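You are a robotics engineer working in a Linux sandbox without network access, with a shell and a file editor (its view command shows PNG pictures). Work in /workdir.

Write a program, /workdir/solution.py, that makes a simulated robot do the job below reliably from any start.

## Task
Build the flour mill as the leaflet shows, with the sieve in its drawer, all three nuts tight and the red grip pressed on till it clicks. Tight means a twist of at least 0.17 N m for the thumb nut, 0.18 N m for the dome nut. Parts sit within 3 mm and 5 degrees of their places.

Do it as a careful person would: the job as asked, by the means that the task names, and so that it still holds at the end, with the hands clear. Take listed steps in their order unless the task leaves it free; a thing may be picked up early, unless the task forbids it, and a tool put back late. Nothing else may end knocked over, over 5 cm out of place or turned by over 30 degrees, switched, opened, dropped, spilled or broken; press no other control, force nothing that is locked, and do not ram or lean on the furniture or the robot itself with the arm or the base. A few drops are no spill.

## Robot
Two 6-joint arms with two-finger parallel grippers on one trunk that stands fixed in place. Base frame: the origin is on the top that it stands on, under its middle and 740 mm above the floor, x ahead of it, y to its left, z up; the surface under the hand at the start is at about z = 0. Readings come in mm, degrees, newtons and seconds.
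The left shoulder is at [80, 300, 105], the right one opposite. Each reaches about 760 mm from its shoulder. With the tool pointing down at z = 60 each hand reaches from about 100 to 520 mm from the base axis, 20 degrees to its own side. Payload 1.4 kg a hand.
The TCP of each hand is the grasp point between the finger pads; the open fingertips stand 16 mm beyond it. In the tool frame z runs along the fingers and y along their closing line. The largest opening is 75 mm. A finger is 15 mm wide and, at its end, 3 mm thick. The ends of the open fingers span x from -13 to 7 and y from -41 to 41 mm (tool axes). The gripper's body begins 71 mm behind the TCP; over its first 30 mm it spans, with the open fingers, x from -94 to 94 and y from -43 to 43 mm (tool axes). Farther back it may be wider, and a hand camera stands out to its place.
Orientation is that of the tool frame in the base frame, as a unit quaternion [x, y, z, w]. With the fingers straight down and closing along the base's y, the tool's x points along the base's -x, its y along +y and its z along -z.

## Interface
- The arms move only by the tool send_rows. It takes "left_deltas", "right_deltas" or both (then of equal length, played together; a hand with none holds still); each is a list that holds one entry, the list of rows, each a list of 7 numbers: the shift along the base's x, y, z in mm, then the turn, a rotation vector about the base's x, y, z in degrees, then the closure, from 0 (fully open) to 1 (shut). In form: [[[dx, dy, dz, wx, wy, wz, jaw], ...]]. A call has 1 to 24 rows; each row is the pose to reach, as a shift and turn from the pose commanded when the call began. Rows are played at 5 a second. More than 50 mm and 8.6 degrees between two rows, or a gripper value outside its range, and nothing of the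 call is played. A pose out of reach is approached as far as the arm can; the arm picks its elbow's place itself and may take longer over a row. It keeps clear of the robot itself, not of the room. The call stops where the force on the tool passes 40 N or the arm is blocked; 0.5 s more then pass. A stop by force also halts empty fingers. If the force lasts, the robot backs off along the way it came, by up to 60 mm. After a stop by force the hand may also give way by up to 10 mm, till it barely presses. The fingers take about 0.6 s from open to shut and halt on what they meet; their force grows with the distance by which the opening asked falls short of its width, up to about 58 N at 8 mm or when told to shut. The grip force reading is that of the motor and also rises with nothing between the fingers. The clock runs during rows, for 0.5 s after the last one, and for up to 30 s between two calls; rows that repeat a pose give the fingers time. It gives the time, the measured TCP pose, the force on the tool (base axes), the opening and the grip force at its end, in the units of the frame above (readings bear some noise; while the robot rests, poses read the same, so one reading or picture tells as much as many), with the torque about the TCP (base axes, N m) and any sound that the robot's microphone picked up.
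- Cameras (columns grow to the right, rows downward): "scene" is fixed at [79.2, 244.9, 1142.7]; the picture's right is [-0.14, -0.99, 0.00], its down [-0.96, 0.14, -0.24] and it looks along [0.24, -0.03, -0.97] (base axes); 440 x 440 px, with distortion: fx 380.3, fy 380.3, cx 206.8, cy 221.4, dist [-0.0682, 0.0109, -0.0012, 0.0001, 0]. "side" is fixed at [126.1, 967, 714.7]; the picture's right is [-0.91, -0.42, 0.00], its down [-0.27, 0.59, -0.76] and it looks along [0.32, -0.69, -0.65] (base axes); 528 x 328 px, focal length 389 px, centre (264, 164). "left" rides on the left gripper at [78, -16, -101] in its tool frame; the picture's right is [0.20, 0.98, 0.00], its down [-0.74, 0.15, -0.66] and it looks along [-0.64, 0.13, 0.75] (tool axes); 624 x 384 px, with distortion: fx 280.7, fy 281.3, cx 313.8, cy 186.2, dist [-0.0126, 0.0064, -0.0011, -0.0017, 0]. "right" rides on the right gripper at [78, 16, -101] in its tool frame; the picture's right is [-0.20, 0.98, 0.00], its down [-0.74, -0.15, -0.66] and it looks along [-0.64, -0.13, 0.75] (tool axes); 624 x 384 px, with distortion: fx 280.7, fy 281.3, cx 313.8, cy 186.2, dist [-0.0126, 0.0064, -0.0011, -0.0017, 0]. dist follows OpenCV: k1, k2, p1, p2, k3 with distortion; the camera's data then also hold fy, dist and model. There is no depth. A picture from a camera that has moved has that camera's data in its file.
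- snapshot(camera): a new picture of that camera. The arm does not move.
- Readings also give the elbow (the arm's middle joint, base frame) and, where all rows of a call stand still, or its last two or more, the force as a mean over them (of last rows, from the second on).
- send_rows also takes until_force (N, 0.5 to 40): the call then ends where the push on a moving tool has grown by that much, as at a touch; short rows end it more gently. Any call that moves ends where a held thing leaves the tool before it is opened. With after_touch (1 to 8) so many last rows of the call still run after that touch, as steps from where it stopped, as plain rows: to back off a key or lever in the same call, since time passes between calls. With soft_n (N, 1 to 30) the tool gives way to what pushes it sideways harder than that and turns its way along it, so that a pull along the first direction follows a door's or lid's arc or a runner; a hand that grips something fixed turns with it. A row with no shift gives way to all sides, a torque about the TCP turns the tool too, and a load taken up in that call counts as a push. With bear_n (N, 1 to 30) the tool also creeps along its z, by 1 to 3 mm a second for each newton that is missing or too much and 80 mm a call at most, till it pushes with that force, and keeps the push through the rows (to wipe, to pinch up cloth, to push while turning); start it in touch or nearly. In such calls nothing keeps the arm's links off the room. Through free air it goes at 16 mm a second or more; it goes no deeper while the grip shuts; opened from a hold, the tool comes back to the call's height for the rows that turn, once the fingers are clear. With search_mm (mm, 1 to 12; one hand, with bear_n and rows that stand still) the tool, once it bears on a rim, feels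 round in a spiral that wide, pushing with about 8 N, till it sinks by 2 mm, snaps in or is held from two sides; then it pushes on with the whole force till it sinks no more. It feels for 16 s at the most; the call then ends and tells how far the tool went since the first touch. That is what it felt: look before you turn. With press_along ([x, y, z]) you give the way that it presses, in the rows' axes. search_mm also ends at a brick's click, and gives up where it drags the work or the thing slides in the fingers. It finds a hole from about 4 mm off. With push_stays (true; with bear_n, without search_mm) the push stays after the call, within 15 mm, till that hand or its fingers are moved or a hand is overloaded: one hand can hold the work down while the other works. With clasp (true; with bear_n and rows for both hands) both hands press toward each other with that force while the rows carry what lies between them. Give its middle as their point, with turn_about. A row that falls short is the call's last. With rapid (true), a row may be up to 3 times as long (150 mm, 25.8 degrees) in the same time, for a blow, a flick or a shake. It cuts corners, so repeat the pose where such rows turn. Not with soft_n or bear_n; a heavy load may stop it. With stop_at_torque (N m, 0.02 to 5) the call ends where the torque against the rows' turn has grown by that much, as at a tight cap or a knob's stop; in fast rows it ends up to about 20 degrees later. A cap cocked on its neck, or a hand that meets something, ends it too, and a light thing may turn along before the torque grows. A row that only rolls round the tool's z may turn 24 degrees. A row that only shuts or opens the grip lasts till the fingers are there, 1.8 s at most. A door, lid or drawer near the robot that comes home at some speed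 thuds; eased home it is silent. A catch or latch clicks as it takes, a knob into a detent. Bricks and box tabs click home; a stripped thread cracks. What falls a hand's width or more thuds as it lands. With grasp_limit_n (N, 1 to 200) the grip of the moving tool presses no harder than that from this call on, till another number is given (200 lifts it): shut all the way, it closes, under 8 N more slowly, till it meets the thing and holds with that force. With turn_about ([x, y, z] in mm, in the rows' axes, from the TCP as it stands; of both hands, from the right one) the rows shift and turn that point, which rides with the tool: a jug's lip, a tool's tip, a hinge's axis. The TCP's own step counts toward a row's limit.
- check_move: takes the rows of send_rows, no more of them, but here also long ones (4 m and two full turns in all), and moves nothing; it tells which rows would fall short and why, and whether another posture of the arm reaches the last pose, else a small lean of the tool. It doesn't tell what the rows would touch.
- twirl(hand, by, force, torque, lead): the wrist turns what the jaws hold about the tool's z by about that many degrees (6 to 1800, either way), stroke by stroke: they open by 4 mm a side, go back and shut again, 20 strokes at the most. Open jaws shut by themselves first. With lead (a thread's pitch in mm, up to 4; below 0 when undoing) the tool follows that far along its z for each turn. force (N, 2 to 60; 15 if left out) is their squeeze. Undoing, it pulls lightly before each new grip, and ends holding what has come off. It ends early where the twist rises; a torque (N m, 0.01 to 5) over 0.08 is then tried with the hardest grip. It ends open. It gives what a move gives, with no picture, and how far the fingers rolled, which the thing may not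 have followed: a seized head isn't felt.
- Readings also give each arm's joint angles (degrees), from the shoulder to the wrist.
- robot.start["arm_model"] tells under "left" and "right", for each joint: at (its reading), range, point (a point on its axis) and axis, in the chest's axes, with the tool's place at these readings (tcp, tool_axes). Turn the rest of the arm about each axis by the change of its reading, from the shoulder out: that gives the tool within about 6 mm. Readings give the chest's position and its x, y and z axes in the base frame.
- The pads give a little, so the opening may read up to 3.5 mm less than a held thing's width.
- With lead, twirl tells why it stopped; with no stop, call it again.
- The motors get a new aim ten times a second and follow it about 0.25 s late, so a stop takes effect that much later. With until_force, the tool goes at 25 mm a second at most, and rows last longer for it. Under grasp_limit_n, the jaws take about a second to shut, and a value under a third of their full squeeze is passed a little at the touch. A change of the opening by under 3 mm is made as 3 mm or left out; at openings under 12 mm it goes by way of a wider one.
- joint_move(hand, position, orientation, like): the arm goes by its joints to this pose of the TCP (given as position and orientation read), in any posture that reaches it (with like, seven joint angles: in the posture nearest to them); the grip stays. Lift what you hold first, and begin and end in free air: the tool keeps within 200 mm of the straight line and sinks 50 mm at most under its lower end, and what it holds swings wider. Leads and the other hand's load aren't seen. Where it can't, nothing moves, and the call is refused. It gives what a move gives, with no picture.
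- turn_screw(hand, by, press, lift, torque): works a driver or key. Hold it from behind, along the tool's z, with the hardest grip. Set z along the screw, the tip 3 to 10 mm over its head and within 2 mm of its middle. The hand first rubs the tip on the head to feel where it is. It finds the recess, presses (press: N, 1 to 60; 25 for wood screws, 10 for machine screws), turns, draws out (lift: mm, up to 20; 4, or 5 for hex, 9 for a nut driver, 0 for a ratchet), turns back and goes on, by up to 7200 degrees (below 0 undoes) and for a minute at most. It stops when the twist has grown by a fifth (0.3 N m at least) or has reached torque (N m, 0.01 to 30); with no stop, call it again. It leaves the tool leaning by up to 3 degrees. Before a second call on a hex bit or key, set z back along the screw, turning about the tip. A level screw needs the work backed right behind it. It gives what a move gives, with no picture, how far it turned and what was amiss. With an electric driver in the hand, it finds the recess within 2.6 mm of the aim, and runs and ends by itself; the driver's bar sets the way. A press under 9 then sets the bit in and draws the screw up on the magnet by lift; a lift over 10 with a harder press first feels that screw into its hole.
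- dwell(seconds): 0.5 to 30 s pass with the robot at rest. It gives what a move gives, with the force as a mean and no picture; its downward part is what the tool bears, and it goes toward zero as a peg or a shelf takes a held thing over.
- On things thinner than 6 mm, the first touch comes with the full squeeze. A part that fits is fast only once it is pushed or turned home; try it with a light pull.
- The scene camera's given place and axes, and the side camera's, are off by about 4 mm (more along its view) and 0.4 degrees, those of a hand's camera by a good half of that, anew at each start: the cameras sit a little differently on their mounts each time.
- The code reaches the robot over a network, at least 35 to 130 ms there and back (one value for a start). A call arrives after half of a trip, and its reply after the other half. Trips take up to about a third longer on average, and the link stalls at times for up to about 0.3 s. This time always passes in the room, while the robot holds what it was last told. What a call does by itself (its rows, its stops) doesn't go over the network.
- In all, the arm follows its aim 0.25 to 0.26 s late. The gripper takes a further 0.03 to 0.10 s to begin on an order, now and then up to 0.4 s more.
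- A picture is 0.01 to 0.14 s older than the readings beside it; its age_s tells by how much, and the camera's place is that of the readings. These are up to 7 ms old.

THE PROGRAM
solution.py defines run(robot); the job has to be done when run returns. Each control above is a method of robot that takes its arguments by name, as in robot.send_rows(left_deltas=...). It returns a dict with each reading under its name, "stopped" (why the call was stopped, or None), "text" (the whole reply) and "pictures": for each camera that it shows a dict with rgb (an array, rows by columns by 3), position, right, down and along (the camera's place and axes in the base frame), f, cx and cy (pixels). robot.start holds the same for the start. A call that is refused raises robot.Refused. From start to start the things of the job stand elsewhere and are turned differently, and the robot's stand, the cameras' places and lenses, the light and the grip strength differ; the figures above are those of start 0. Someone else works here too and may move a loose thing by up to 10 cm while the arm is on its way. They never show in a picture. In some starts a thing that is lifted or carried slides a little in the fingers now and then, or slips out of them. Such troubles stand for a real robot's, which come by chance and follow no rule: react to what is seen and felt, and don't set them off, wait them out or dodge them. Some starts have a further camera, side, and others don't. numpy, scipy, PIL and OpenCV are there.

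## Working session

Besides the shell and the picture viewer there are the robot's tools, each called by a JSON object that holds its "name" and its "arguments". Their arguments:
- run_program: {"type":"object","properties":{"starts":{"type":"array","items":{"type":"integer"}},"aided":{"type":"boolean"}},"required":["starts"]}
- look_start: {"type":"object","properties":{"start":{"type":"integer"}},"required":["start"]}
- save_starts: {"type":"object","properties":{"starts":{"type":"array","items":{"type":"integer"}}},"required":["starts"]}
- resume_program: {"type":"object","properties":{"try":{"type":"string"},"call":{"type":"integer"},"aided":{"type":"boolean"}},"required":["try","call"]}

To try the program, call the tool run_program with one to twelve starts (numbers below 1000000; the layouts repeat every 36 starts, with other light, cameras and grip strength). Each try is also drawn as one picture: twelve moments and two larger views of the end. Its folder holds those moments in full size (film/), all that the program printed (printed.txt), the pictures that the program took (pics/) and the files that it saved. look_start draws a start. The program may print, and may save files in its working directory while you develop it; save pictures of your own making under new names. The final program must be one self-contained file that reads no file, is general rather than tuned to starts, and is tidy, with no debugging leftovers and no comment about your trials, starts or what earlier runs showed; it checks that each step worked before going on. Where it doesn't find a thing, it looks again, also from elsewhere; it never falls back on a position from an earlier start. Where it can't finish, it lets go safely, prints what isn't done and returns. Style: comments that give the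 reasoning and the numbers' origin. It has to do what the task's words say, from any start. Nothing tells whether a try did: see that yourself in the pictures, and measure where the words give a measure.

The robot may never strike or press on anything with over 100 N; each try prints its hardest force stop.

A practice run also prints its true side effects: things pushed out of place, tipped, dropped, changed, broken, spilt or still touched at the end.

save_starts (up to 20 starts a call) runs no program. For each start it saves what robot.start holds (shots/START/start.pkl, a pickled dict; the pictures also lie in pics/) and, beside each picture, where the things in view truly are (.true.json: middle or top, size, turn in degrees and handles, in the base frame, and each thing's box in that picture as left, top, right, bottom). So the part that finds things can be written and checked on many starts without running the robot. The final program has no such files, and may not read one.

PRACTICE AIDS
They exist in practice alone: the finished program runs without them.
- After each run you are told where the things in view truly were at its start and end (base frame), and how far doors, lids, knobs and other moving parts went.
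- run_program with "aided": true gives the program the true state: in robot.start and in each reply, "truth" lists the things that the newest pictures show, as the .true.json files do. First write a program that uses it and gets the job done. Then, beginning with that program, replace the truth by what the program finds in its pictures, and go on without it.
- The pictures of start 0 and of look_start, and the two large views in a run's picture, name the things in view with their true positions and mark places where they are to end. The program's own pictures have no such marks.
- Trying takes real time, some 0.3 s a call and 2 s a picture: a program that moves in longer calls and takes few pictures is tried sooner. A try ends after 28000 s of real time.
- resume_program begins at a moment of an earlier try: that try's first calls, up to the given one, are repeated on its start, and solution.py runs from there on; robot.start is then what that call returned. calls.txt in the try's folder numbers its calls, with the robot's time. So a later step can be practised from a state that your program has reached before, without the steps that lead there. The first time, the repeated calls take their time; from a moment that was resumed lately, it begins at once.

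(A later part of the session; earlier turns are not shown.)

```bash
cd /workdir; wc -l src/*.py; cat src/p55_clear.py
```

```text
    15 src/p00_head.py
   256 src/p10_geom.py
   127 src/p20_models.py
   179 src/p30_frames.py
   258 src/p40_vision.py
   217 src/p50_arm.py
   152 src/p55_clear.py
   208 src/p60_world.py
   287 src/p62_find.py
   114 src/p64_survey.py
   229 src/p70_handle.py
   186 src/p75_fetch.py
   224 src/p80_fit.py
   111 src/p82_drawer.py
   133 src/p85_screw.py
   128 src/p87_crank.py
   178 src/p90_site.py
    75 src/p95_run.py
  3077 total
# ----------------------------------------------------------------------------
# Keeping clear of things.
# ----------------------------------------------------------------------------


class Body:
    """Solids with points on their edges, for measuring the gap to another body."""

    def __init__(self, solids, gap=6.0):
        self.solids = [s for s in solids if s.reach > 0 and s.colour]
        self.points = skin(self.solids, gap)
        self.middle = (self.points.min(0) + self.points.max(0)) / 2
        self.reach = norm(self.points - self.middle, axis=1).max()

    def distance(self, points, enough):
        """The least distance of the points from this body, or `enough` if it is more."""
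        points = points[np.square(points - self.middle).sum(1) < (self.reach + enough) ** 2]
        for solid in self.solids if len(points) else ():
            near = points[np.square(points - solid.middle).sum(1) < (solid.reach + max(enough, 0)) ** 2]
            if len(near):
                enough = min(enough, solid.distance(near).min())
        return enough

    def gap(self, T, other, other_T, enough):
        D = inverse(T) @ other_T
        if norm(carry(D, other.middle) - self.middle) > self.reach + other.reach + enough:
            return enough
        enough = self.distance(carry(D, other.points), enough)
        return other.distance(carry(inverse(D), self.points), enough)


@functools.lru_cache(maxsize=None)
def body_of(kind):
    return Body(SHAPES[kind])


@functools.lru_cache(maxsize=None)
def fingers_body(opening):
    return Body([Hull(c, "hand") for side in (-1, 1) for c in finger_corners(side, opening)], 8.0)


# The rails, the motor on the roll axis and the camera on its boom, as the other hand's camera shows them.
PALM = Body([box(-94, 10, -45, 45, -100, -62, "hand"), tube(32, 0, -170, -100, "hand", (-44, 0)),
             box(0, 75, -30, 30, -135, -108, "hand"), box(68, 100, -35, 35, -135, -95, "hand")], 12.0)
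LINK_RADIUS = 42.0
# The robot refuses poses with its rails within 60 mm of its own upper arm's axis, or its camera within 36.
OWN_ROOM = np.where(PALM.points[::3, :1] > 12, 36.0, 60.0)


def link_points(base, q, first=1):
    """Points along the middles of an arm's links."""
    points = carry(base, linkage(q)[1][first:5])
    return np.vstack([a + np.outer(np.linspace(0, 1, int(norm(b - a) / 25) + 2), b - a)
                      for a, b in zip(points, points[1:])])


class Space:
    """What one arm has to keep clear of, as things stand now. If `alone`, the other arm is taken to be
    parked, and if joint readings are given for it, to stand at those."""

    def __init__(self, arm, without=(), more=(), alone=False, other_at=None):
        world = arm.world
        self.arm, self.base = arm, arm.base.pose
        self.bodies = [(body_of(t.kind), t.pose) for t in world.things
                       if t.known and t not in without and not any(map(t.rides_on, [arm.tool, *without]))]
        other = world.other(arm)
        q = other.joints.truly(PARKED[other.side] if alone else other.joints.read if other_at is None else other_at)
        T = other.base.pose @ linkage(q)[0]
        self.bodies += [*world.obstacles, *world.clutter, *more, (PALM, T), (fingers_body(round(other.width)), T)]
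        self.links = link_points(other.base.pose, q, 0)
        self.middles = np.array([carry(T, body.middle) for body, T in self.bodies])
        self.reaches = np.array([body.reach for body, _ in self.bodies])

    def gap_of(self, body, T, enough):
        near = norm(self.middles - carry(T, body.middle), axis=1) < self.reaches + body.reach + enough
        for i in np.flatnonzero(near):
            enough = body.gap(T, *self.bodies[i], enough)
        return enough

    def gap(self, q, opening, load=(), enough=15.0, tips=True):
        """The least gap at these joint readings. `load` lists (body, pose in the tool's frame).
        Without `tips` the fingers and the load may be at the table."""
        q = self.arm.joints.truly(q)
        T = self.base @ linkage(q)[0]
        links = link_points(self.base, q)
        for body, at in [(PALM, T), (fingers_body(round(opening)), T)] + [(b, T @ G) for b, G in load]:
            if tips or body is PALM:
                enough = min(enough, carry(at, body.points)[:, 2].min())
            # The palm is allowed 4 mm less, as the big joints' errors act on it by a long lever.
            enough = self.gap_of(body, at, enough + 4) - 4 if body is PALM else self.gap_of(body, at, enough)
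        own = np.vstack([self.base[:3, 3] - np.outer((0, 35, 70), UP), links[:9]])
        hand = carry(T, PALM.points[::3])
        enough = min(enough, (cdist(hand, own) - OWN_ROOM).min(), cdist(hand, self.links).min() - LINK_RADIUS - 10,
                     cdist(links, self.links).min() - 2 * LINK_RADIUS - 10)
        near = cdist(self.middles, links).min(1) < self.reaches + LINK_RADIUS + enough
        for i in np.flatnonzero(near):
            body, at = self.bodies[i]
            enough = body.distance(carry(inverse(at), links), enough + LINK_RADIUS) - LINK_RADIUS
        return enough

    def free_between(self, q0, q1, margin, opening, load):
        """Is the straight way in joint space clear? The wider a gap, the longer the next stride."""
        speed = np.abs(q1 - q0) @ np.radians([560, 560, 420, 260, 210, 150])  # bounds any point's way
        t = 0.0
        while t < 1:
            gap = self.gap(q0 + t * (q1 - q0), opening, load, 60.0)
            if gap < margin:
                return False
            t += max(10.0, 1.5 * (gap - margin)) / max(speed, 1.0)
        return True

    def route(self, goal, random):
        """Joint readings to go through to the goal: straight if it is near, else over the top."""
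        arm = self.arm
        opening, load, start = arm.width, arm.load(), arm.joints.read
        gaps = [self.gap(q, opening, load, 16.0) for q in (start, goal)]
        if gaps[1] < 0:
            raise Trouble("no room for the hand")

        def raised(q, height, inward=0.0):
            T = self.base @ linkage(q)[0]
            out = heading(arm.radial(T[:3, 3]))
            T = shifted(T, UP * height - out * inward)
            for lean in (0, 8, 16, 24, 32, 44)[:3 if arm.keeps_level() else 6]:  # leaning out reaches higher
                high = arm.joints_for(turned(T, np.cross(out, UP) * lean, T[:3, 3]))
                if joint_room(high) > 2:
                    return high
            return None

        @functools.lru_cache(maxsize=None)
        def free(a, b, margin):
            for end, gap in zip((start, goal), gaps):
                if tuple(end) in (a, b):  # a leg can't be any clearer than its ends
                    margin = min(margin, gap - 2)
            return self.free_between(np.array(a), np.array(b), margin, opening, load)

        ends = [(self.base @ linkage(q)[0])[:3, 3] for q in (start, goal)]
        ways = [[raised(q, max(0, level - end[2]), inward) for q, end in zip((start, goal), ends)]
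                for inward in (0, 60) for level in (130, 170, 210, 250, 290, 320)]
        if norm(ends[1] - ends[0]) < 120 or min(end[2] for end in ends) > 100:
            ways.insert(0, [])
        for margin in (14.0, 8.0, 4.0, 1.5):
            for t in random.uniform(0.2, 0.8, 50):
                ways.append([raised(start, random.uniform(10, 200), random.uniform(-40, 100)),
                             raised(start + t * (goal - start), random.uniform(40, 260), random.uniform(-40, 160)),
                             raised(goal, random.uniform(10, 200), random.uniform(-40, 100))])
            for way in ways:
                way = [start] + [q for q in way if q is not None] + [goal]
                legs = [(tuple(a), tuple(b)) for a, b in zip(way, way[1:])]
                if all(free(*leg, margin) for leg in legs[:1] + legs[:0:-1]):
                    return way[1:]
        raise Trouble("no clear way")
```

```bash
cd /workdir; cat src/p70_handle.py
```

```text
# ----------------------------------------------------------------------------
# Taking hold of things and carrying them.
# ----------------------------------------------------------------------------

# A hold: where the fingertips go in the thing's frame, which way the fingers lean, the width between
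# them, and the least, best and greatest lean. The arm reaches the top of the mill only with the hand
# leaning outward, and a part keeps the lean it was picked with; the camera would meet the table
# beyond some 40 degrees.
Hold = collections.namedtuple("Hold", "point yaws width leans")
HOLDS = {
    # The case is turned by its green seat, with a rod passing between the fingers.
    "case": [Hold((0, 0, 75.0), (-24, -12, 0, 12, 24, 156, 168, 180, 192, 204), 69.4, (20, 20, 20))],
    # The inner finger goes into the sieve and clamps its wall to the drawer's front.
    "drawer": [Hold((0, -65.5, 34), (0, 180), 13.0, (-10, 5, 35))],
    "sieve": [Hold((x, 0, 10), (90, -90), 2.0, (0, 15, 45)) for x in (-42.5, 42.5)]
    + [Hold((0, y, 10), (0, 180), 2.0, (0, 15, 45)) for y in (-51.5, 51.5)],
    "shaft": [Hold((0, 0, 66), (0,), 11.4, (15, 25, 55))],
    "cone": [Hold((0, 0, 1.8), (0,), 35.4, (10, 35, 45))],
    "ring": [Hold((0, 0, 19), (0,), 60.0, (10, 45, 50))],
    "hopper": [Hold((0, y, 36), (0,), 3.5, (10, 30, 45)) for y in (-42.3, 42.3)],
    "pillar": [Hold((0, 0, 57), (0,), 17.0, (10, 30, 45))],
    "bridge": [Hold((0, 0, 1.8), (0, 180), 30.0, (10, 35, 40))],
    "thumb nut": [Hold((0, 0, 2.2), (0,), 24.0, (10, 30, 40))],
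    "bush": [Hold((0, 0, 9), (0,), 28.0, (10, 30, 40))],
    "spacer": [Hold((0, 0, 1.8), (0,), 26.0, (10, 30, 40))],
    "crank": [Hold((0, 0, 1.8), (0, 180, -25, 25, 155, 205), 24.0, (10, 35, 40)),
              Hold((CRANK_PIN_X, 0, 12.0), range(0, 360, 30), 8.0, (10, 30, 45))],
    "dome nut": [Hold((0, 0, 2.5), (0,), 25.0, (10, 35, 40))],
    "grip": [Hold((0, 0, 20), (0,), 31.6, (10, 35, 45))],
}
Grasp = collections.namedtuple("Grasp", "pose width cost")  # the tool's pose in the thing's frame


def leaning(point, yaw, lean):
    """The tool's pose with the fingers leaning toward `yaw` and their lowest corner at the point's
    height, set back so that the point's plumb line runs well inside their faces."""
    axes = rz(yaw) @ ry(-lean) @ FINGERS_DOWN
    back = float(np.clip(FINGER_FRONT - lean / 8, 2.8, FINGER_FRONT))
    corners = np.array([(FINGER_FRONT, 0, FINGER_TIP), (-7, 0, FINGER_TIP - 1)]) @ axes.T
    return pose(point - heading(yaw) * back - np.r_[corners[0, :2], corners[:, 2].min()], axes)


def grasps(kind, any_lean=False):
    """The grasps that may serve on the mill; a thing that is only moved aside may be taken at any lean."""
    return [Grasp(leaning(hold.point, yaw, lean), hold.width, abs(lean - hold.leans[1]) / 10)
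            for hold in HOLDS[kind] for yaw in hold.yaws
            for lean in (range(-40, 61, 5) if any_lean else range(hold.leans[0], hold.leans[2] + 1, 5))]


@functools.lru_cache(maxsize=None)
def grasps_across(kind, lean, end):
    """Grasps on a part that has fallen and rests at `lean`, with which the hand can roll it on to `end`
    and still be clear of the table."""
    T, found = resting(kind, lean), []
    for fall in (fall for fall in FALLS if (fall.kind, fall.lean) == (kind, lean)):
        x, y, z = carry(T, fall.point)
        fingers = fingers_body(round(opened(fall.width, 8)))
        for yaw, tilt in itertools.product((0, 180), range(-50, 56, 5)):
            G = inverse(T) @ leaning(np.array([x, y, max(1.8, z - 7)]), yaw, tilt)
            palm, tips = (min(carry(resting(kind, at) @ G, body.points)[:, 2].min() for at in (lean, end))
                          for body in (PALM, fingers))
            if palm > 6 and tips > 1 and all(b.gap(G, body_of(kind), np.eye(4), 2.0) > 1 for b in (PALM, fingers)):
                found.append(Grasp(G, fall.width, abs(tilt) / 20 + gap_cost(palm) / 2))
    return found


def spins(kind):
    """The turns about its axis that leave a thing looking the same."""
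    return range(0, 360, 15) if kind in ROUND else (0, 180) if kind in ("bridge", "sieve") else (0,)


def spun(angle):
    return upright(0, 0, 0, angle)


def lifted(T, height):
    return shifted(T, UP * height)


def opened(width, play):
    return min(FULL_OPENING, width + 2 * play)


def joint_cost(arm, poses):
    """0 for poses that the arm takes with ease, more near the ends of its joints, infinite beyond.
    Plans leave 3 degrees for what is learnt on the way."""
    qs = [arm.joints_for(T) for T in poses]
    room = min(joint_room(q) for q in qs)
    if room < (1 if arm.held else 3):
        return math.inf, qs
    return max(0, 12 - room) / 4 + (abs(qs[0][5]) + abs(qs[0][4])) / 90, qs


def gap_cost(gap):
    return math.inf if gap < 2.5 else max(0.0, 12 - gap) ** 2 / 20


def cheapest(choices, extra):
    """Of (cost, choice) pairs the one that is cheapest with extra(choice) added, which is slow to find."""
    best = (math.inf, None)
    for cost, choice in sorted(choices, key=lambda item: item[0]):
        if cost >= best[0]:
            break
        cost += extra(choice)
        if cost < best[0]:
            best = (cost, choice)
    return best


PICK_HEIGHTS = (0, 15, 35)


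def plan_pick(space, kind, T, grasp):
    """The cost of taking a thing at T with this grasp, and the spin at which that is."""
    choices, turns = [], spins(kind) if kind in ROUND else (0,)
    opening, leeway = opened(grasp.width, 8), space.arm.world.leeway
    if kind in ROUND and abs(T[2, 2]) < 0.995:  # turning about a tipped axis takes one finger toward the table
        turns = [0] + [spin for spin in (-30, -15, 15, 30)
                       if carry(T @ spun(spin) @ grasp.pose, fingers_body(round(opening)).points)[:, 2].min() > 2]
    for spin in turns:
        cost, qs = joint_cost(space.arm, [lifted(T @ spun(spin) @ grasp.pose, h) for h in PICK_HEIGHTS])
        choices.append((cost, (spin, qs)))
    cost, choice = cheapest(choices, lambda c: gap_cost(min(space.gap(q, opening, tips=False) for q in c[1]) + leeway))
    return cost, choice and choice[0]


def settle(arm, goal, point, sideways, up=1.0, tries=6):
    """Bring a point of the tool to where it is at the goal pose. The joints stick and then slip by
    about a millimetre, so this takes a few pushes."""
    lag = (arm.aim - arm.read)[:3, 3]
    for attempt in range(tries):
        if norm((arm.aim - arm.read)[:3, 3] - lag) > 7:  # more than friction explains: something is in the way
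            break
        miss = carry(goal, point) - carry(arm.pose, point)
        askew = norm(difference(goal, arm.pose)[3:])
        landed = attempt > 1 and -2 < miss[2] < 0  # the fingertips may be on the table already
        if norm(miss[:2]) < sideways and (abs(miss[2]) < up or landed) and askew < 1.5:
            return True
        # Small turns are left alone: correcting them would set more joints slipping.
        arm.push(goal if askew > 1.0 else shifted(arm.pose, miss * (1.0 if attempt < 3 else 0.7)))
    return False


def reach_for(arm, thing, grasp, spin, heights):
    """Bring the open fingers down round a thing, measuring it from above and again from each of the heights."""
    def goal(height=0.0):
        return lifted(thing.pose @ spun(spin) @ grasp.pose, height)

    world = arm.world
    arm.grip(opened(grasp.width, 8))
    space, qs = Space(arm), {height: arm.joints_for(goal(height)) for height in (60, 48)}
    top = next((h for h, q in qs.items() if joint_room(q) > 3 and space.gap(q, arm.width) > 6), PICK_HEIGHTS[-1])
    arm.travel(goal(top))
    if not world.look(arm, thing):
        arm.move(goal(top - 10))
        # A thing that the search has found at the same place again is there, though it shows badly.
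        if not world.look(arm, thing) and not thing.misses(thing.place):
            raise Lost(thing)
    for height in heights:
        if arm.move(goal(height), step=10, until_force=14):
            raise Trouble(f"the fingers met something over the {thing.kind}")
        world.look(arm, thing, extra=1)
    settle(arm, goal(), (FINGER_FRONT, 0, FINGER_TIP), 1.2, 0.7)


def shut_on(arm, thing, grasp, spin=0):
    width = arm.grip(0)
    if abs(width - grasp.width + 1) > min(4, grasp.width * 0.6 + 1) or width < grasp.width / 2:
        arm.grip(opened(grasp.width, 8))
        raise Lost(thing, "is not between the fingers")
    thing.local = thing.local @ spun(spin)
    thing.hand_to(arm.tool)
    arm.held, arm.clasp = thing, width


def take_hold(arm, thing, grasp, spin):
    arm.world.other(arm).park()
    reach_for(arm, thing, grasp, spin, (22, 3))
    shut_on(arm, thing, grasp, spin)
    centre_in_fingers(arm, thing, grasp)
    arm.world.look(arm, thing, extra=0)


def pick(arm, thing, grasp, spin):
    """Take a thing up from where it stands, and see how it then hangs in the fingers."""
    take_hold(arm, thing, grasp, spin)
    arm.withdraw(30)
    for _ in range(3):
        thing.loosen([0.3, 0.3, 0.3, 1.0, 1.0, 0.5])
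        arm.world.look(arm, thing, extra=0)
        if thing.place[2] > 25:
            return
        arm.withdraw(36 - thing.place[2])


def centre_in_fingers(arm, thing, grasp):
    """Shutting moves the thing to the middle between the fingers and squares it to their faces."""
    belief = thing.belief
    to_thing = adjoint(inverse(thing.local))
    free = to_thing @ np.diag([0.3, 4.0, 0.3, 3.0, 0.5, 3.0])
    belief.cov[thing.rows, thing.rows] += free @ free.T
    link = adjoint(thing.local) @ belief.link(thing, arm.tool)
    miss = difference(inverse(thing.local @ grasp.pose), np.eye(4))
    weight = np.diag(np.array([0, 1 / 0.3, 0, 1 / 0.6, 0, 0 if thing.kind in ROUND else 1 / 0.8]) ** 2)
    if thing.kind in ROUND:  # only its axis is squared, which leans in the tool's frame
        about = np.r_[0, 0, 0, np.cross(thing.local[:3, 2], (0, 1, 0))]
        weight[3, 3] = 0
        weight += np.outer(about, about) / 0.6 ** 2
    belief.learn(link, weight, weight @ miss)


def put_down(arm, thing, T):
    """Set the held thing down at T. If that is somewhat tilted, it settles as the fingers open."""
    world = arm.world

    def goal(height):
        return lifted(T @ inverse(thing.local), height)

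    arm.travel(goal(30))
    world.look(arm, thing)
    arm.move(goal(4), step=8)
    arm.push(goal(0), step=3)
    arm.glide(lifted(arm.aim, -5), 3)
    left, unrest = thing.pose, abs(lean_of(T) - rest_of(thing.kind, T))
    arm.release(7)
    lay(thing, left, 2 + unrest / 8, 3 + unrest / 4)
    arm.withdraw(45)
    if not world.look(arm, thing):
        raise Lost(thing, "does not stand where it was put")
```

```bash
cd /workdir; cat src/p60_world.py src/p62_find.py
```

```text
# ----------------------------------------------------------------------------
# The world as the program knows it, and how pictures improve that.
# ----------------------------------------------------------------------------

KIT = ["leaflet", "leaflet", "case", "drawer", "sieve", "rack", "shaft", "pillar", "pillar", "cone", "ring",
       "hopper", "bridge", "thumb nut", "thumb nut", "bush", "spacer", "crank", "dome nut", "grip"]
TALL = ("shaft", "pillar")
# How far parts that have been put in may be off their seats, in mm and degrees: the drawer may stand
# out, the bridge may jam askew, a pillar can't lean on its rod, and the crank turns freely.
PLAY = {"sieve": (1.5, 1.5, 2, 2, 2, 1), "drawer": (0.5, 5, 0.3, 0.3, 0.3, 0.5), "bridge": (0.5, 0.5, 5, 3, 4, 0.5),
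        "pillar": (0.3, 0.3, 5, 0.3, 0.3, 0), "crank": (0.8, 0.8, 3, 3, 3, 7)}

# The robot's own fixed parts, as the scene camera shows them: the mast, and the arms' feet and plates.
STAND = [tube(56, 0, 0, 70, "robot"), tube(36, 0, 70, 700, "robot"),
         *(tube(42, 0, 0, 105, "robot", (60, y)) for y in (-300, 300)),
         *(box(24, 98, y - 103, y + 103, 0, 8, "robot") for y in (-300, 300))]
# The hands keep out of the space behind the left arm, where a counter stands, and off the back wall.
ROOM = [box(-300, -20, 380, 900, 0, 400, "room"), box(695, 750, -800, 800, 0, 600, "room")]


def pose_spread(shifts, turns, about):
    """Nudges of one sigma each, as columns, with the turns taken about a point."""
    return adjoint(pose(about)) @ np.diag([*shifts, *turns])


def rests(kind):
    """The angles at which a thing can rest on the table; the shaft is too slim to stand."""
    return [0] * (kind != "shaft") + list(dict.fromkeys(fall.lean for fall in FALLS if fall.kind == kind))


def rest_of(kind, T):
    return min([0, *rests(kind)], key=lambda lean: abs(lean - lean_of(T)))


@functools.lru_cache(maxsize=None)
def resting(kind, lean):
    """The pose of a thing on the table that is tipped about its y axis, with its middle over the origin."""
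    body, T = body_of(kind), pose(axes=ry(lean))
    return shifted(T, -np.r_[carry(T, body.middle)[:2], carry(T, body.points)[:, 2].min()])


def laid(kind, T):
    """The pose in which a thing that is nearly at T rests on the table."""
    (x, y, _), lean = carry(T, body_of(kind).middle), rest_of(kind, T)
    return upright(x, y, 0, bearing(T[:3, 2]) if lean else yaw_of(T)) @ resting(kind, lean)


def lying(kind, shift, turn, lean=0):
    """The spread, as nudges of one sigma each, of a thing that rests on the table."""
    if lean in (0, 180):
        return np.diag([shift, shift, 0.05, 0.05, 0.05, 0 if kind in ROUND else turn])
    T = resting(kind, lean)
    tip = 0.3 if kind in TALL else 3
    return adjoint(inverse(T)) @ pose_spread((shift, shift, 0.4), (0, tip, turn), carry(T, body_of(kind).middle))


def lay(thing, T, shift, turn):
    thing.put(None, laid(thing.kind, T), lying(thing.kind, shift, turn, rest_of(thing.kind, T)))


def in_rack(thing, rack, y):
    thing.put(rack, pose((0, y, RACK_FLOOR)), [0.8, 0.8, 0.5, 1, 1, 0])


def fallen(thing):
    """The angle at which a thing lies on the table, 0 if it stands or is not on the table."""
    return 0 if thing.parent else rest_of(thing.kind, thing.pose)


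class World:
    def __init__(self, robot):
        self.robot, self.belief = robot, Belief()
        self.random = np.random.default_rng(0)
        self.things = [Thing(self.belief, kind) for kind in KIT]
        racked = [self.the("shaft"), *self.all("pillar")]
        for thing, (_, y) in zip(racked, RACKED):
            in_rack(thing, self.the("rack"), y)
        self.obstacles = [(Body([solid], 14.0), np.eye(4)) for solid in STAND[:2] + STAND[4:] + ROOM]
        self.arms = {side: Arm(self, side) for side in ARM_BASE}
        self.builder, self.helper = self.arms["left"], self.arms["right"]
        self.overhead = Frame(self.belief, None, Picture(robot.start["pictures"]["scene"]).reported,
                              [4, 4, 8, 0.5, 0.5, 0.5])
        self.tones, self.seen, self.heard = {}, {}, ""
        self.leeway = 0.0  # by so many mm a plan may cut the usual gaps, once a step has failed with them
        self.clutter, self.field = [], None  # strange things, and the part of the table that the kit lay on

    def all(self, kind):
        return [thing for thing in self.things if thing.kind == kind]

    def the(self, kind):
        return self.all(kind)[0]

    def loose(self):
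        """The parts that lie on the table."""
        return [t for t in self.things if t.known and not t.parent and t.kind not in ("case", "rack", "leaflet")]

    def other(self, arm):
        return next(a for a in self.arms.values() if a is not arm)

    def holder(self, thing):
        return next((arm for arm in self.arms.values() if arm.held is thing), None)

    def call(self, name, **arguments):
        try:
            reply = getattr(self.robot, name)(**arguments)
        except self.robot.Refused as refusal:
            raise Trouble(f"{name} was refused: {refusal}") from None
        self.heard += str(reply.get("heard") or "")
        for side, arm in self.arms.items():
            if side + "_position" in reply:
                arm.note(read_pose(reply, side))
                arm.width = float(reply[side + "_gripper_width"])
                arm.force = np.array(reply.get(side + "_mean force", reply[side + "_wrist_force"]), float)
                arm.torque = np.array(reply[side + "_ft_torque"], float)
        return reply

    def hiders(self, but=None):
        """All that may stand between a camera and a thing."""
        bodies = [(t.solids, t.pose) for t in self.things if t.known and t is not but]
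        return bodies + [(hand_solids(round(arm.width, 1)), arm.pose) for arm in self.arms.values()]

    def balance(self, picture, camera, eye):
        """Cameras differ in brightness and colour cast, so colours are judged against the table's."""
        pixels = np.stack(np.meshgrid(*(np.arange(4, n, 12) for n in picture.size)), -1).reshape(-1, 2)
        rays = picture.rays(pixels) @ eye[:3, :3].T
        x, y, _ = (eye[:3, 3] - rays * (eye[2, 3] / np.minimum(rays[:, 2:], -1e-6))).T
        bare = (x > 0) & (x < 500) & (np.abs(y) < 500)
        bare[bare] = cast(self.hiders(), eye[:3, 3], rays[bare])[1] < 0
        if bare.sum() > 60 or camera not in self.tones and bare.any():
            self.tones[camera] = np.median(picture.tone[pixels[bare, 1], pixels[bare, 0]], axis=0)
        picture.table = self.tones.get(camera, np.median(picture.tone, axis=(0, 1)))

    def snapshot(self, arm=None):
        """A picture from an arm's camera, or else from the scene camera."""
        camera = arm.side if arm else "scene"
        picture = Picture(self.call("snapshot", camera=camera)["pictures"][camera])
        if arm:
            arm.note(picture.reported @ inverse(arm.mount))  # given to more digits than the reading
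        self.balance(picture, camera, (arm.eye if arm else self.overhead).pose)
        return picture

    def set_mount(self, arm, picture):
        """The fingers are at a known place in the tool's frame: they show how the camera sits."""
        link = self.belief.link(arm.tool, arm.eye)
        found = fit(picture, arm.eye.pose, hand_solids(round(arm.width, 1)), arm.pose, [],
                    link @ self.belief.cov @ link.T, self.random)
        if found and found.edge > 0.4:
            self.belief.learn(link, found.weight, found.pull)

    def doubts(self, thing):
        """What may have happened to a thing unseen, as (nudge, covariance): a slide between the fingers,
        a push on the table, or a part not being quite down."""
        if self.holder(thing):
            slide = adjoint(inverse(thing.local)) @ pose_spread((3, 0.3, 3), (0.5, 5, 0.5), (0, 0, FINGER_TIP - 4))
            along = np.diag(np.square([0, 0, 10 if thing.kind in TALL else 2, 0, 0, 0]))
            return [(np.zeros(6), slide @ slide.T + along)]
        if not thing.parent:
            spread = lying(thing.kind, 6, 12 if fallen(thing) else 5, fallen(thing))
            return [(np.zeros(6), spread @ spread.T)]
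        nudges = [np.zeros(6)]
        if thing.kind == "sieve":  # it may hang on the drawer's rim by any of its sides
            nudges += [np.r_[0, 0, 11, 13.5 * heading(angle)] for angle in (0, 90, 180, 270)]
        return [(nudge, np.diag(np.square(PLAY.get(thing.kind, (0.5, 0.5, 4, 2, 2, 0))))) for nudge in nudges]

    def measure(self, picture, eye, thing, wary=False):
        """Fit one thing to a picture and learn from it. True if it was seen, False if it is not
        where it should be, None if too little of it is in view. When wary, wider searches are made too."""
        link, hiders = self.belief.link(thing, eye), self.hiders(thing)
        cov = link @ self.belief.cov @ link.T

        def attempt(nudge, doubt):
            return fit(picture, eye.pose, thing.solids, nudged(thing.pose, nudge), hiders, cov + doubt, self.random)

        found, mishap = attempt(np.zeros(6), 0), None
        if found is None or found.count < 20:
            return None
        for doubt in self.doubts(thing) if wary or thing.kind == "crank" else ():
            wide = attempt(*doubt)
            if wide and wide.good and wide.count > 0.5 * found.count and wide.score > found.score + 0.06:
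                found, mishap = wide, doubt
        if mishap:
            thing.correct(mishap[0])
            self.belief.cov[thing.rows, thing.rows] += mishap[1]
        self.log_fit(picture, eye, thing, found, bool(mishap))
        if found.good:
            self.belief.learn(self.belief.link(thing, eye), found.weight, found.pull)
        return found.good if found.good or found.count >= 40 or thing.kind in ROUND else None

    def log_fit(self, *details):
        pass

    def look(self, arm, *wanted, extra=2):
        """Take a picture with a hand's camera and measure the wanted things, after the `extra` others
        that show largest, which steady the estimate. Tells whether all the wanted ones were seen."""
        picture = self.snapshot(arm)
        eye = inverse(arm.eye.pose)
        sizes = {}
        for thing in self.things:
            body = body_of(thing.kind)
            middle = carry(eye @ thing.pose, body.middle)
            near = 0 < middle[2] < 420 and picture.inside(picture.project(middle))
            if thing in wanted or near and thing.known and thing.kind != "leaflet":
                sizes[thing] = body.reach / norm(middle) * (1.0 if thing.solids[0].colour in TONES else 0.2)
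        order = sorted(sizes, key=sizes.get, reverse=True)
        spare = [thing for thing in order if thing not in wanted][extra:]
        self.seen = {thing: self.measure(picture, arm.eye, thing, thing in wanted[:1] or thing in wanted and thing.parent)
                     for thing in order if thing not in spare}
        return all(self.seen[thing] for thing in wanted)
# ----------------------------------------------------------------------------
# Finding things. All pictures are laid over one chart of the table, where a
# thing's colour falls on the same place from every side. The best places on
# that chart are then judged by fitting the thing's edges to the pictures.
# ----------------------------------------------------------------------------

CELL = 3.0
CHART = np.stack(np.meshgrid(np.arange(-10, 700, CELL), np.arange(-880, 800, CELL), indexing="ij"), -1)

# What a thing is sought by: colours and level edges, each at the height where it shows best.
# The rack is sought with its pillars and shaft in it.
SIGNS = {
    "leaflet": (("paper", 5), ("paper", 70), ("paper", 130), ("edge", 0)),
    "case": (("brown", 74), ("green", 80), ("edge", 74)),
    "drawer": (("wood", 30), ("brown", 40), ("edge", 46)),
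    "sieve": (("mesh", 6), ("edge", 19)),
    "full rack": (("black", 55), ("edge", 21), ("edge", 77)),
    "bridge": (("green", 8), ("edge", 10)),
    "crank": (("black", 8), ("edge", 10)),
    "hopper": (("green", 35), ("edge", 46)),
    "ring": (("grey", 22), ("edge", 28)),
    "pillar": (("black", 50), ("edge", 72)),
    "cone": (("cream", 12), ("edge", 26)),
    "bush": (("white", 15), ("edge", 18)),
    "grip": (("red", 28), ("edge", 37)),
    "spacer": (("copper", 7), ("edge", 9)),
    "thumb nut": (("brass", 9), ("edge", 12)),
    "dome nut": (("mirror", 12), ("edge", 14)),
}
TWO_FOLD = ("case", "sieve", "bridge")  # from above, these look the same half a turn on
SIZES = (("leaflet", "case"), ("drawer", "sieve", "rack", "bridge", "crank", "hopper", "ring"),
         ("pillar", "cone", "bush", "grip", "spacer", "thumb nut"), ("shaft", "dome nut"))
LANDMARKS = ("leaflet", "case", "drawer", "sieve", "rack", "bridge", "hopper", "ring")


def link_solids(arm):
    """The upper arm and forearm as (solids, pose), for telling what they hide."""
    points = carry(arm.base.pose, arm.joints.points[1:4])
        axes = Rotation.align_vectors([b - a], [UP])[0].as_matrix()
        yield [tube(LINK_RADIUS + 6, 0, -30, norm(b - a) + 30, "robot")], pose(a, axes)


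class View:
    """A picture that is kept, with the arms as they stood for it."""

    def __init__(self, world, arm=None):
        self.world, self.picture = world, world.snapshot(arm)
        self.eye = arm.eye if arm else world.overhead
        self.reads = [(a, a.read) for a in world.arms.values()]
        self.settle()

    @contextlib.contextmanager
    def recalled(self):
        now = [(arm, arm.read) for arm, _ in self.reads]
        for arm, read in self.reads:
            arm.note(read)
        yield
        self.settle()
        for arm, read in now:
            arm.note(read)

    def settle(self):
        """Keep the camera's pose and the robot's shape as they are now believed to have been."""
        self.at, self.robot = self.eye.pose, [(STAND, np.eye(4))]
        for arm, _ in self.reads:
            self.robot += [(hand_solids(round(arm.width, 1)), arm.pose), *link_solids(arm)]
            if arm.eye is not self.eye:
                self.robot.append((PALM.solids, arm.pose))
        self.depth = None

    def hiders(self):
        return self.robot + [(t.solids, t.pose) for t in self.world.things if t.known]

    def weights(self, points):
        """The points' pixels, and how finely each is seen: 0 where it is hidden or out of view."""
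        picture = self.picture
        if self.depth is None:
            grid = np.stack(np.meshgrid(*(np.arange(1.5, n, 4) for n in picture.size)), -1)
            depth = cast(self.hiders(), self.at[:3, 3], picture.rays(grid) @ self.at[:3, :3].T)[0]
            self.depth = cv2.erode(np.minimum(depth, 9999).reshape(grid.shape[:2]).astype(np.float32), np.ones((2, 2)))
        rays = (points - self.at[:3, 3]).astype(np.float32)
        local = rays @ self.at[:3, :3].astype(np.float32)
        pixels, far = picture.project(local).astype(np.float32), np.sqrt(np.einsum("...i,...i", rays, rays))
        seen = (local[..., 2] > 0.55 * far) & (far < cv2.remap(self.depth, pixels / 4 - 0.375, None, cv2.INTER_NEAREST))
        return pixels, seen * np.sqrt(np.abs(rays[..., 2]) / far) * float(picture.focal[0]) / far


def chart(views, sign, height):
    """At each place at that height, the mean over the views of a colour's likeness or of the edges' grain."""
    points = np.dstack([CHART, np.full(CHART.shape[:2], height)])
    total, weights = 0.0, 0.08
    for view in views:
        pixels, weight = view.weights(points)
        if sign == "edge":
            shown = edge_grain(sample(view.picture.tone, pixels), 0.06)
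            weight = cv2.erode(weight, np.ones((3, 3)))
        else:
            shown = sample(view.picture.likeness(sign, 0.7), pixels)[..., None]
        total, weights = total + weight[..., None] * shown, weights + weight[..., None]
    return (total / weights).astype(np.float32)


def signs(kind, lean):
    if not lean:
        return SIGNS[kind]
    top = carry(resting(kind, lean), body_of(kind).points)[:, 2].max()
    return (SHAPES[kind][0].colour, 0.7 * top), ("edge", top if lean == 180 else 0.7 * top)


@functools.lru_cache(maxsize=None)
def template(kind, lean, sign, height, yaw):
    """A small chart of a sign, round the thing's middle. Colours count against it just outside it."""
    n, T = int(body_of(kind).reach / CELL) + 6, spun(yaw) @ resting(kind, lean)
    if sign == "edge":
        eye = carry(inverse(T), UP * 1e4)
        points, tangents = (np.vstack(e) for e in zip(*(s.edges(eye, 1.0) for s in SHAPES[kind] if s.drawn)))
        points, tangents = carry(T, points), tangents @ T[:3, :3].T
        band, slope = (2, 0.1) if lean in (0, 180) else (0.6 * height, 0.6)  # on its side, few edges are level
        level = (np.abs(points[:, 2] - height) < band) & (np.abs(tangents[:, 2]) < slope)
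        x, y, _ = tangents[level].T
        grain = np.zeros((2 * n + 1, 2 * n + 1, 2), np.float32)
        np.add.at(grain, tuple((points[level, :2] / CELL + n).round().astype(int).T),
                  np.c_[x * x - y * y, -2 * x * y] / level.sum())
        return cv2.GaussianBlur(grain, (0, 0), 0.6)
    grid = np.stack(np.meshgrid(*[np.arange(-n, n + 1) * CELL] * 2, indexing="ij"), -1)
    rays = unit(np.c_[grid.reshape(-1, 2), np.full(grid.size // 2, -1e4)])
    depth, _, colour = (a.reshape(grid.shape[:2]) for a in cast([(SHAPES[kind], T)], UP * 1e4, rays))
    on = (colour == sign) & (np.abs(1e4 - depth - height) < 30)
    off = cv2.dilate(on.astype(np.uint8), cv2.getStructuringElement(cv2.MORPH_ELLIPSE, (9, 9))) > 0
    off &= ~binary_fill_holes(colour == sign)
    return (on / on.sum() - off / off.sum()).astype(np.float32)[..., None]


def likely_places(views, kind, lean, count):
    """The best matches of a thing's signs on the chart, as (match, pose)."""
    body, period = body_of(kind), 180 if kind in TWO_FOLD else 360
    alike = kind in ROUND and lean in (0, 180)
    yaws = np.array([0] if alike else [-6, 0, 6] if kind == "leaflet" else range(0, period, 9))
    match = np.zeros((len(yaws), *CHART.shape[:2]), np.float32)
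    for sign, height in signs(kind, lean):
        plan = cv2.split(chart(views, sign, height))
        share = 0.5 / sum((other == "edge") == (sign == "edge") for other, _ in signs(kind, lean))
        for k, yaw in enumerate(yaws):
            for layer, pattern in zip(plan, cv2.split(template(kind, lean, sign, height, yaw))):
                match[k] += share * cv2.filter2D(layer, -1, pattern, borderType=cv2.BORDER_CONSTANT)
    for _ in range(count):
        k, i, j = np.unravel_index(match.argmax(), match.shape)
        yield float(match[k, i, j]), upright(*CHART[i, j], 0, yaws[k]) @ resting(kind, lean)
        near = np.abs(wrap(yaws - yaws[k], period)) < 50
        match[near[:, None, None] & (norm(CHART - CHART[i, j], axis=2) < 0.8 * body.reach + 6)] = -1


def ranked_views(views, kind, T):
    body = body_of(kind)
    points = carry(T, body.points[None, ::len(body.points) // 30 + 1])
    weights = {view: view.weights(points)[1].mean() for view in views}
    return sorted((view for view in views if weights[view] > 0.05), key=weights.get, reverse=True)


def judge(world, views, kind, T):
    """Fit a thing near T to the views that show it best: the evidence for it, and the fitted pose."""
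    lean, camera = rest_of(kind, T), np.diag(np.square([1.5, 1.5, 1.5, 0.5, 0.5, 0]))
    spread = lying(kind, 30, 4) if kind == "leaflet" else lying(kind, 7, 15 if lean and kind not in TALL else 7, lean)
    chance = 0.3 if kind == "dome nut" else 0.4  # what a fit scores on things that it isn't meant for
    evidence = 0.0
    for view in ranked_views(views, kind, T)[:4]:
        found = fit(view.picture, view.at, SHAPES[kind], T, view.hiders(), spread @ spread.T + camera, world.random)
        if found:
            evidence += (found.score - chance) * min(1.0, found.count / 40)
        if found and found.good:
            T, spread = laid(kind, nudged(T, found.nudge)), lying(kind, 4, 8 if lean else 2.5, lean)
        if evidence < -0.12:
            break
    return evidence, T


def opening_shows(views, T):
    """Above zero if the case's black floor shows where it would at T, and its back wall likewise.
    Edges hardly tell this pose from the one half a turn on."""
    total = 0.0
    for view, side in itertools.product(views, (-1, 1)):
        if side * carry(inverse(T), view.at[:3, 3])[1] > 80:
            points = carry(T, [[(x, 64 * side, z) for x in range(-45, 46, 6)] for z in range(14, 58, 4)])
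            pixels, weights = view.weights(points)
            rays = unit(points - view.at[:3, 3]).reshape(-1, 3)
            colours = [cast([(SHAPES["case"], T @ spun(turn))], view.at[:3, 3], rays)[2] for turn in (0, 180)]
            for name in ("black", "brown"):
                likeness = sample(view.picture.likeness(name, 0), pixels) * weights
                total += likeness.ravel() @ ((colours[0] == name) * 1.0 - (colours[1] == name))
    return total


def offers_for(world, views, kind, lean, wanted):
    """(score, pose) for the likeliest places of a kind of thing that rests at this angle."""
    offers, least = [], 0.1
    for match, T in likely_places(views, kind, lean, wanted + (4 if kind in ROUND and not lean else 7)):
        if match < least:
            break
        evidence, T = judge(world, views, kind, T)
        if kind == "case" and opening_shows(views, T) < 0:
            T = T @ spun(180)
        world.note("offer", kind, lean, round(match, 2), round(evidence, 2), T[:2, 3], round(yaw_of(T)))
        offers.append((evidence + 2 * match, T))
        if sum(score > 1.5 for score, _ in offers) >= wanted:
            least = max(least, 0.7 * match)
    return offers


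def locate(world, views, things, any_way_up=False):
    """Seek these things on the table, the large ones first. Those that are found become known."""
    for thing in things:
        show(world, thing, False)
    for size in SIZES:
        for view in views:
            view.depth = None
        wanted = collections.Counter(thing.kind for thing in things if thing.kind in size)
        offers = [(score - 0.1 * bool(lean), kind, T) for kind, count in wanted.items()
                  for lean in (rests(kind) if any_way_up else [0])
                  for score, T in offers_for(world, views, "full rack" if kind == "rack" else kind, lean, count)]
        offers.sort(key=lambda offer: 0.7 * sum(t.misses(offer[2][:3, 3]) for t in world.all(offer[1])) - offer[0])
        for score, kind, T in offers:
            thing = next((t for t in things if t.kind == kind and not t.known), None)
            body = body_of(kind)
            overlaps = any(body.gap(T, body_of(t.kind), t.pose, 0.0) < -4 or t.kind == kind
                           and norm(t.place - T[:3, 3]) < body.reach for t in world.things if t.known)
            if thing and not overlaps and score > 0.8:
                world.note("took", kind, round(score, 2), rest_of(kind, T))
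                lay(thing, T, 8, 6)
                show(world, thing, True)


def show(world, thing, known):
    """Whatever rides on a thing is lost and found with it."""
    for other in world.things:
        if other is thing or other.rides_on(thing):
            other.known = known


def learn_from(world, views, things):
    """Measure the things in all views, those that show largest first: they are the hardest to mistake.
    Tells for each in how many more views it was seen than missed."""
    def size(view, thing):
        body = body_of(thing.kind)
        points = carry(thing.pose, body.points[::len(body.points) // 30 + 1])
        local = carry(inverse(view.at), points)
        share = ((local[:, 2] > 0) & view.picture.inside(view.picture.project(local))).mean()
        return share * min(body.reach, 110) * view.picture.focal[0] / norm(local, axis=1).mean()

    def shown(view):
        return sorted(((size(view, t), n, t) for n, t in enumerate(things) if t.known), reverse=True)

    votes = collections.Counter()
    for view in sorted(views, key=lambda v: (v.eye is not world.overhead, -sum(s for s, _, _ in shown(v)))):
        with view.recalled():
            world.note("\nview", views.index(view))
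            for pixels, _, thing in shown(view):
                if pixels > 6:
                    votes[thing] += {True: 1, False: -1, None: 0}[world.measure(view.picture, view.eye, thing)]
    for view in views:
        with view.recalled():
            pass
    return votes


def find_clutter(world, views):
    """Coloured things that are not of the kit, as upright drums of a cup's height."""
    def vivid(picture):
        return np.clip(norm((picture.tone - picture.table)[..., 1:], axis=2) / 0.25 - 1, 0, 1)

    points = np.dstack([CHART, np.full(CHART.shape[:2], 6.0)])
    total, weights = 0.0, 0.04
    for view in views:
        view.depth = None
        pixels, weight = view.weights(points)
        total, weights = total + weight * sample(vivid(view.picture), pixels), weights + weight
    taken = cv2.morphologyEx((total / weights > 0.6).astype(np.uint8), cv2.MORPH_CLOSE, np.ones((3, 3)))
    room = cv2.distanceTransform(binary_fill_holes(taken).astype(np.uint8), cv2.DIST_L2, 5) * CELL
    world.clutter = []
    while room.max() > 10:
        i, j = np.unravel_index(room.argmax(), room.shape)
        T = upright(*CHART[i, j])
        gap = min((body_of(t.kind).distance(carry(inverse(t.pose), T[None, :3, 3]), 999)
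                   for t in world.things if t.known and t.kind != "leaflet"), default=0)
        if 8 < gap < 200:  # farther from the kit the hands do not go down
            world.clutter.append((Body([tube(room[i, j] + 2, 0, 0, 46, "clutter")], 10.0), T))
        room[norm(CHART - CHART[i, j], axis=2) < room[i, j] + 5] = 0
```

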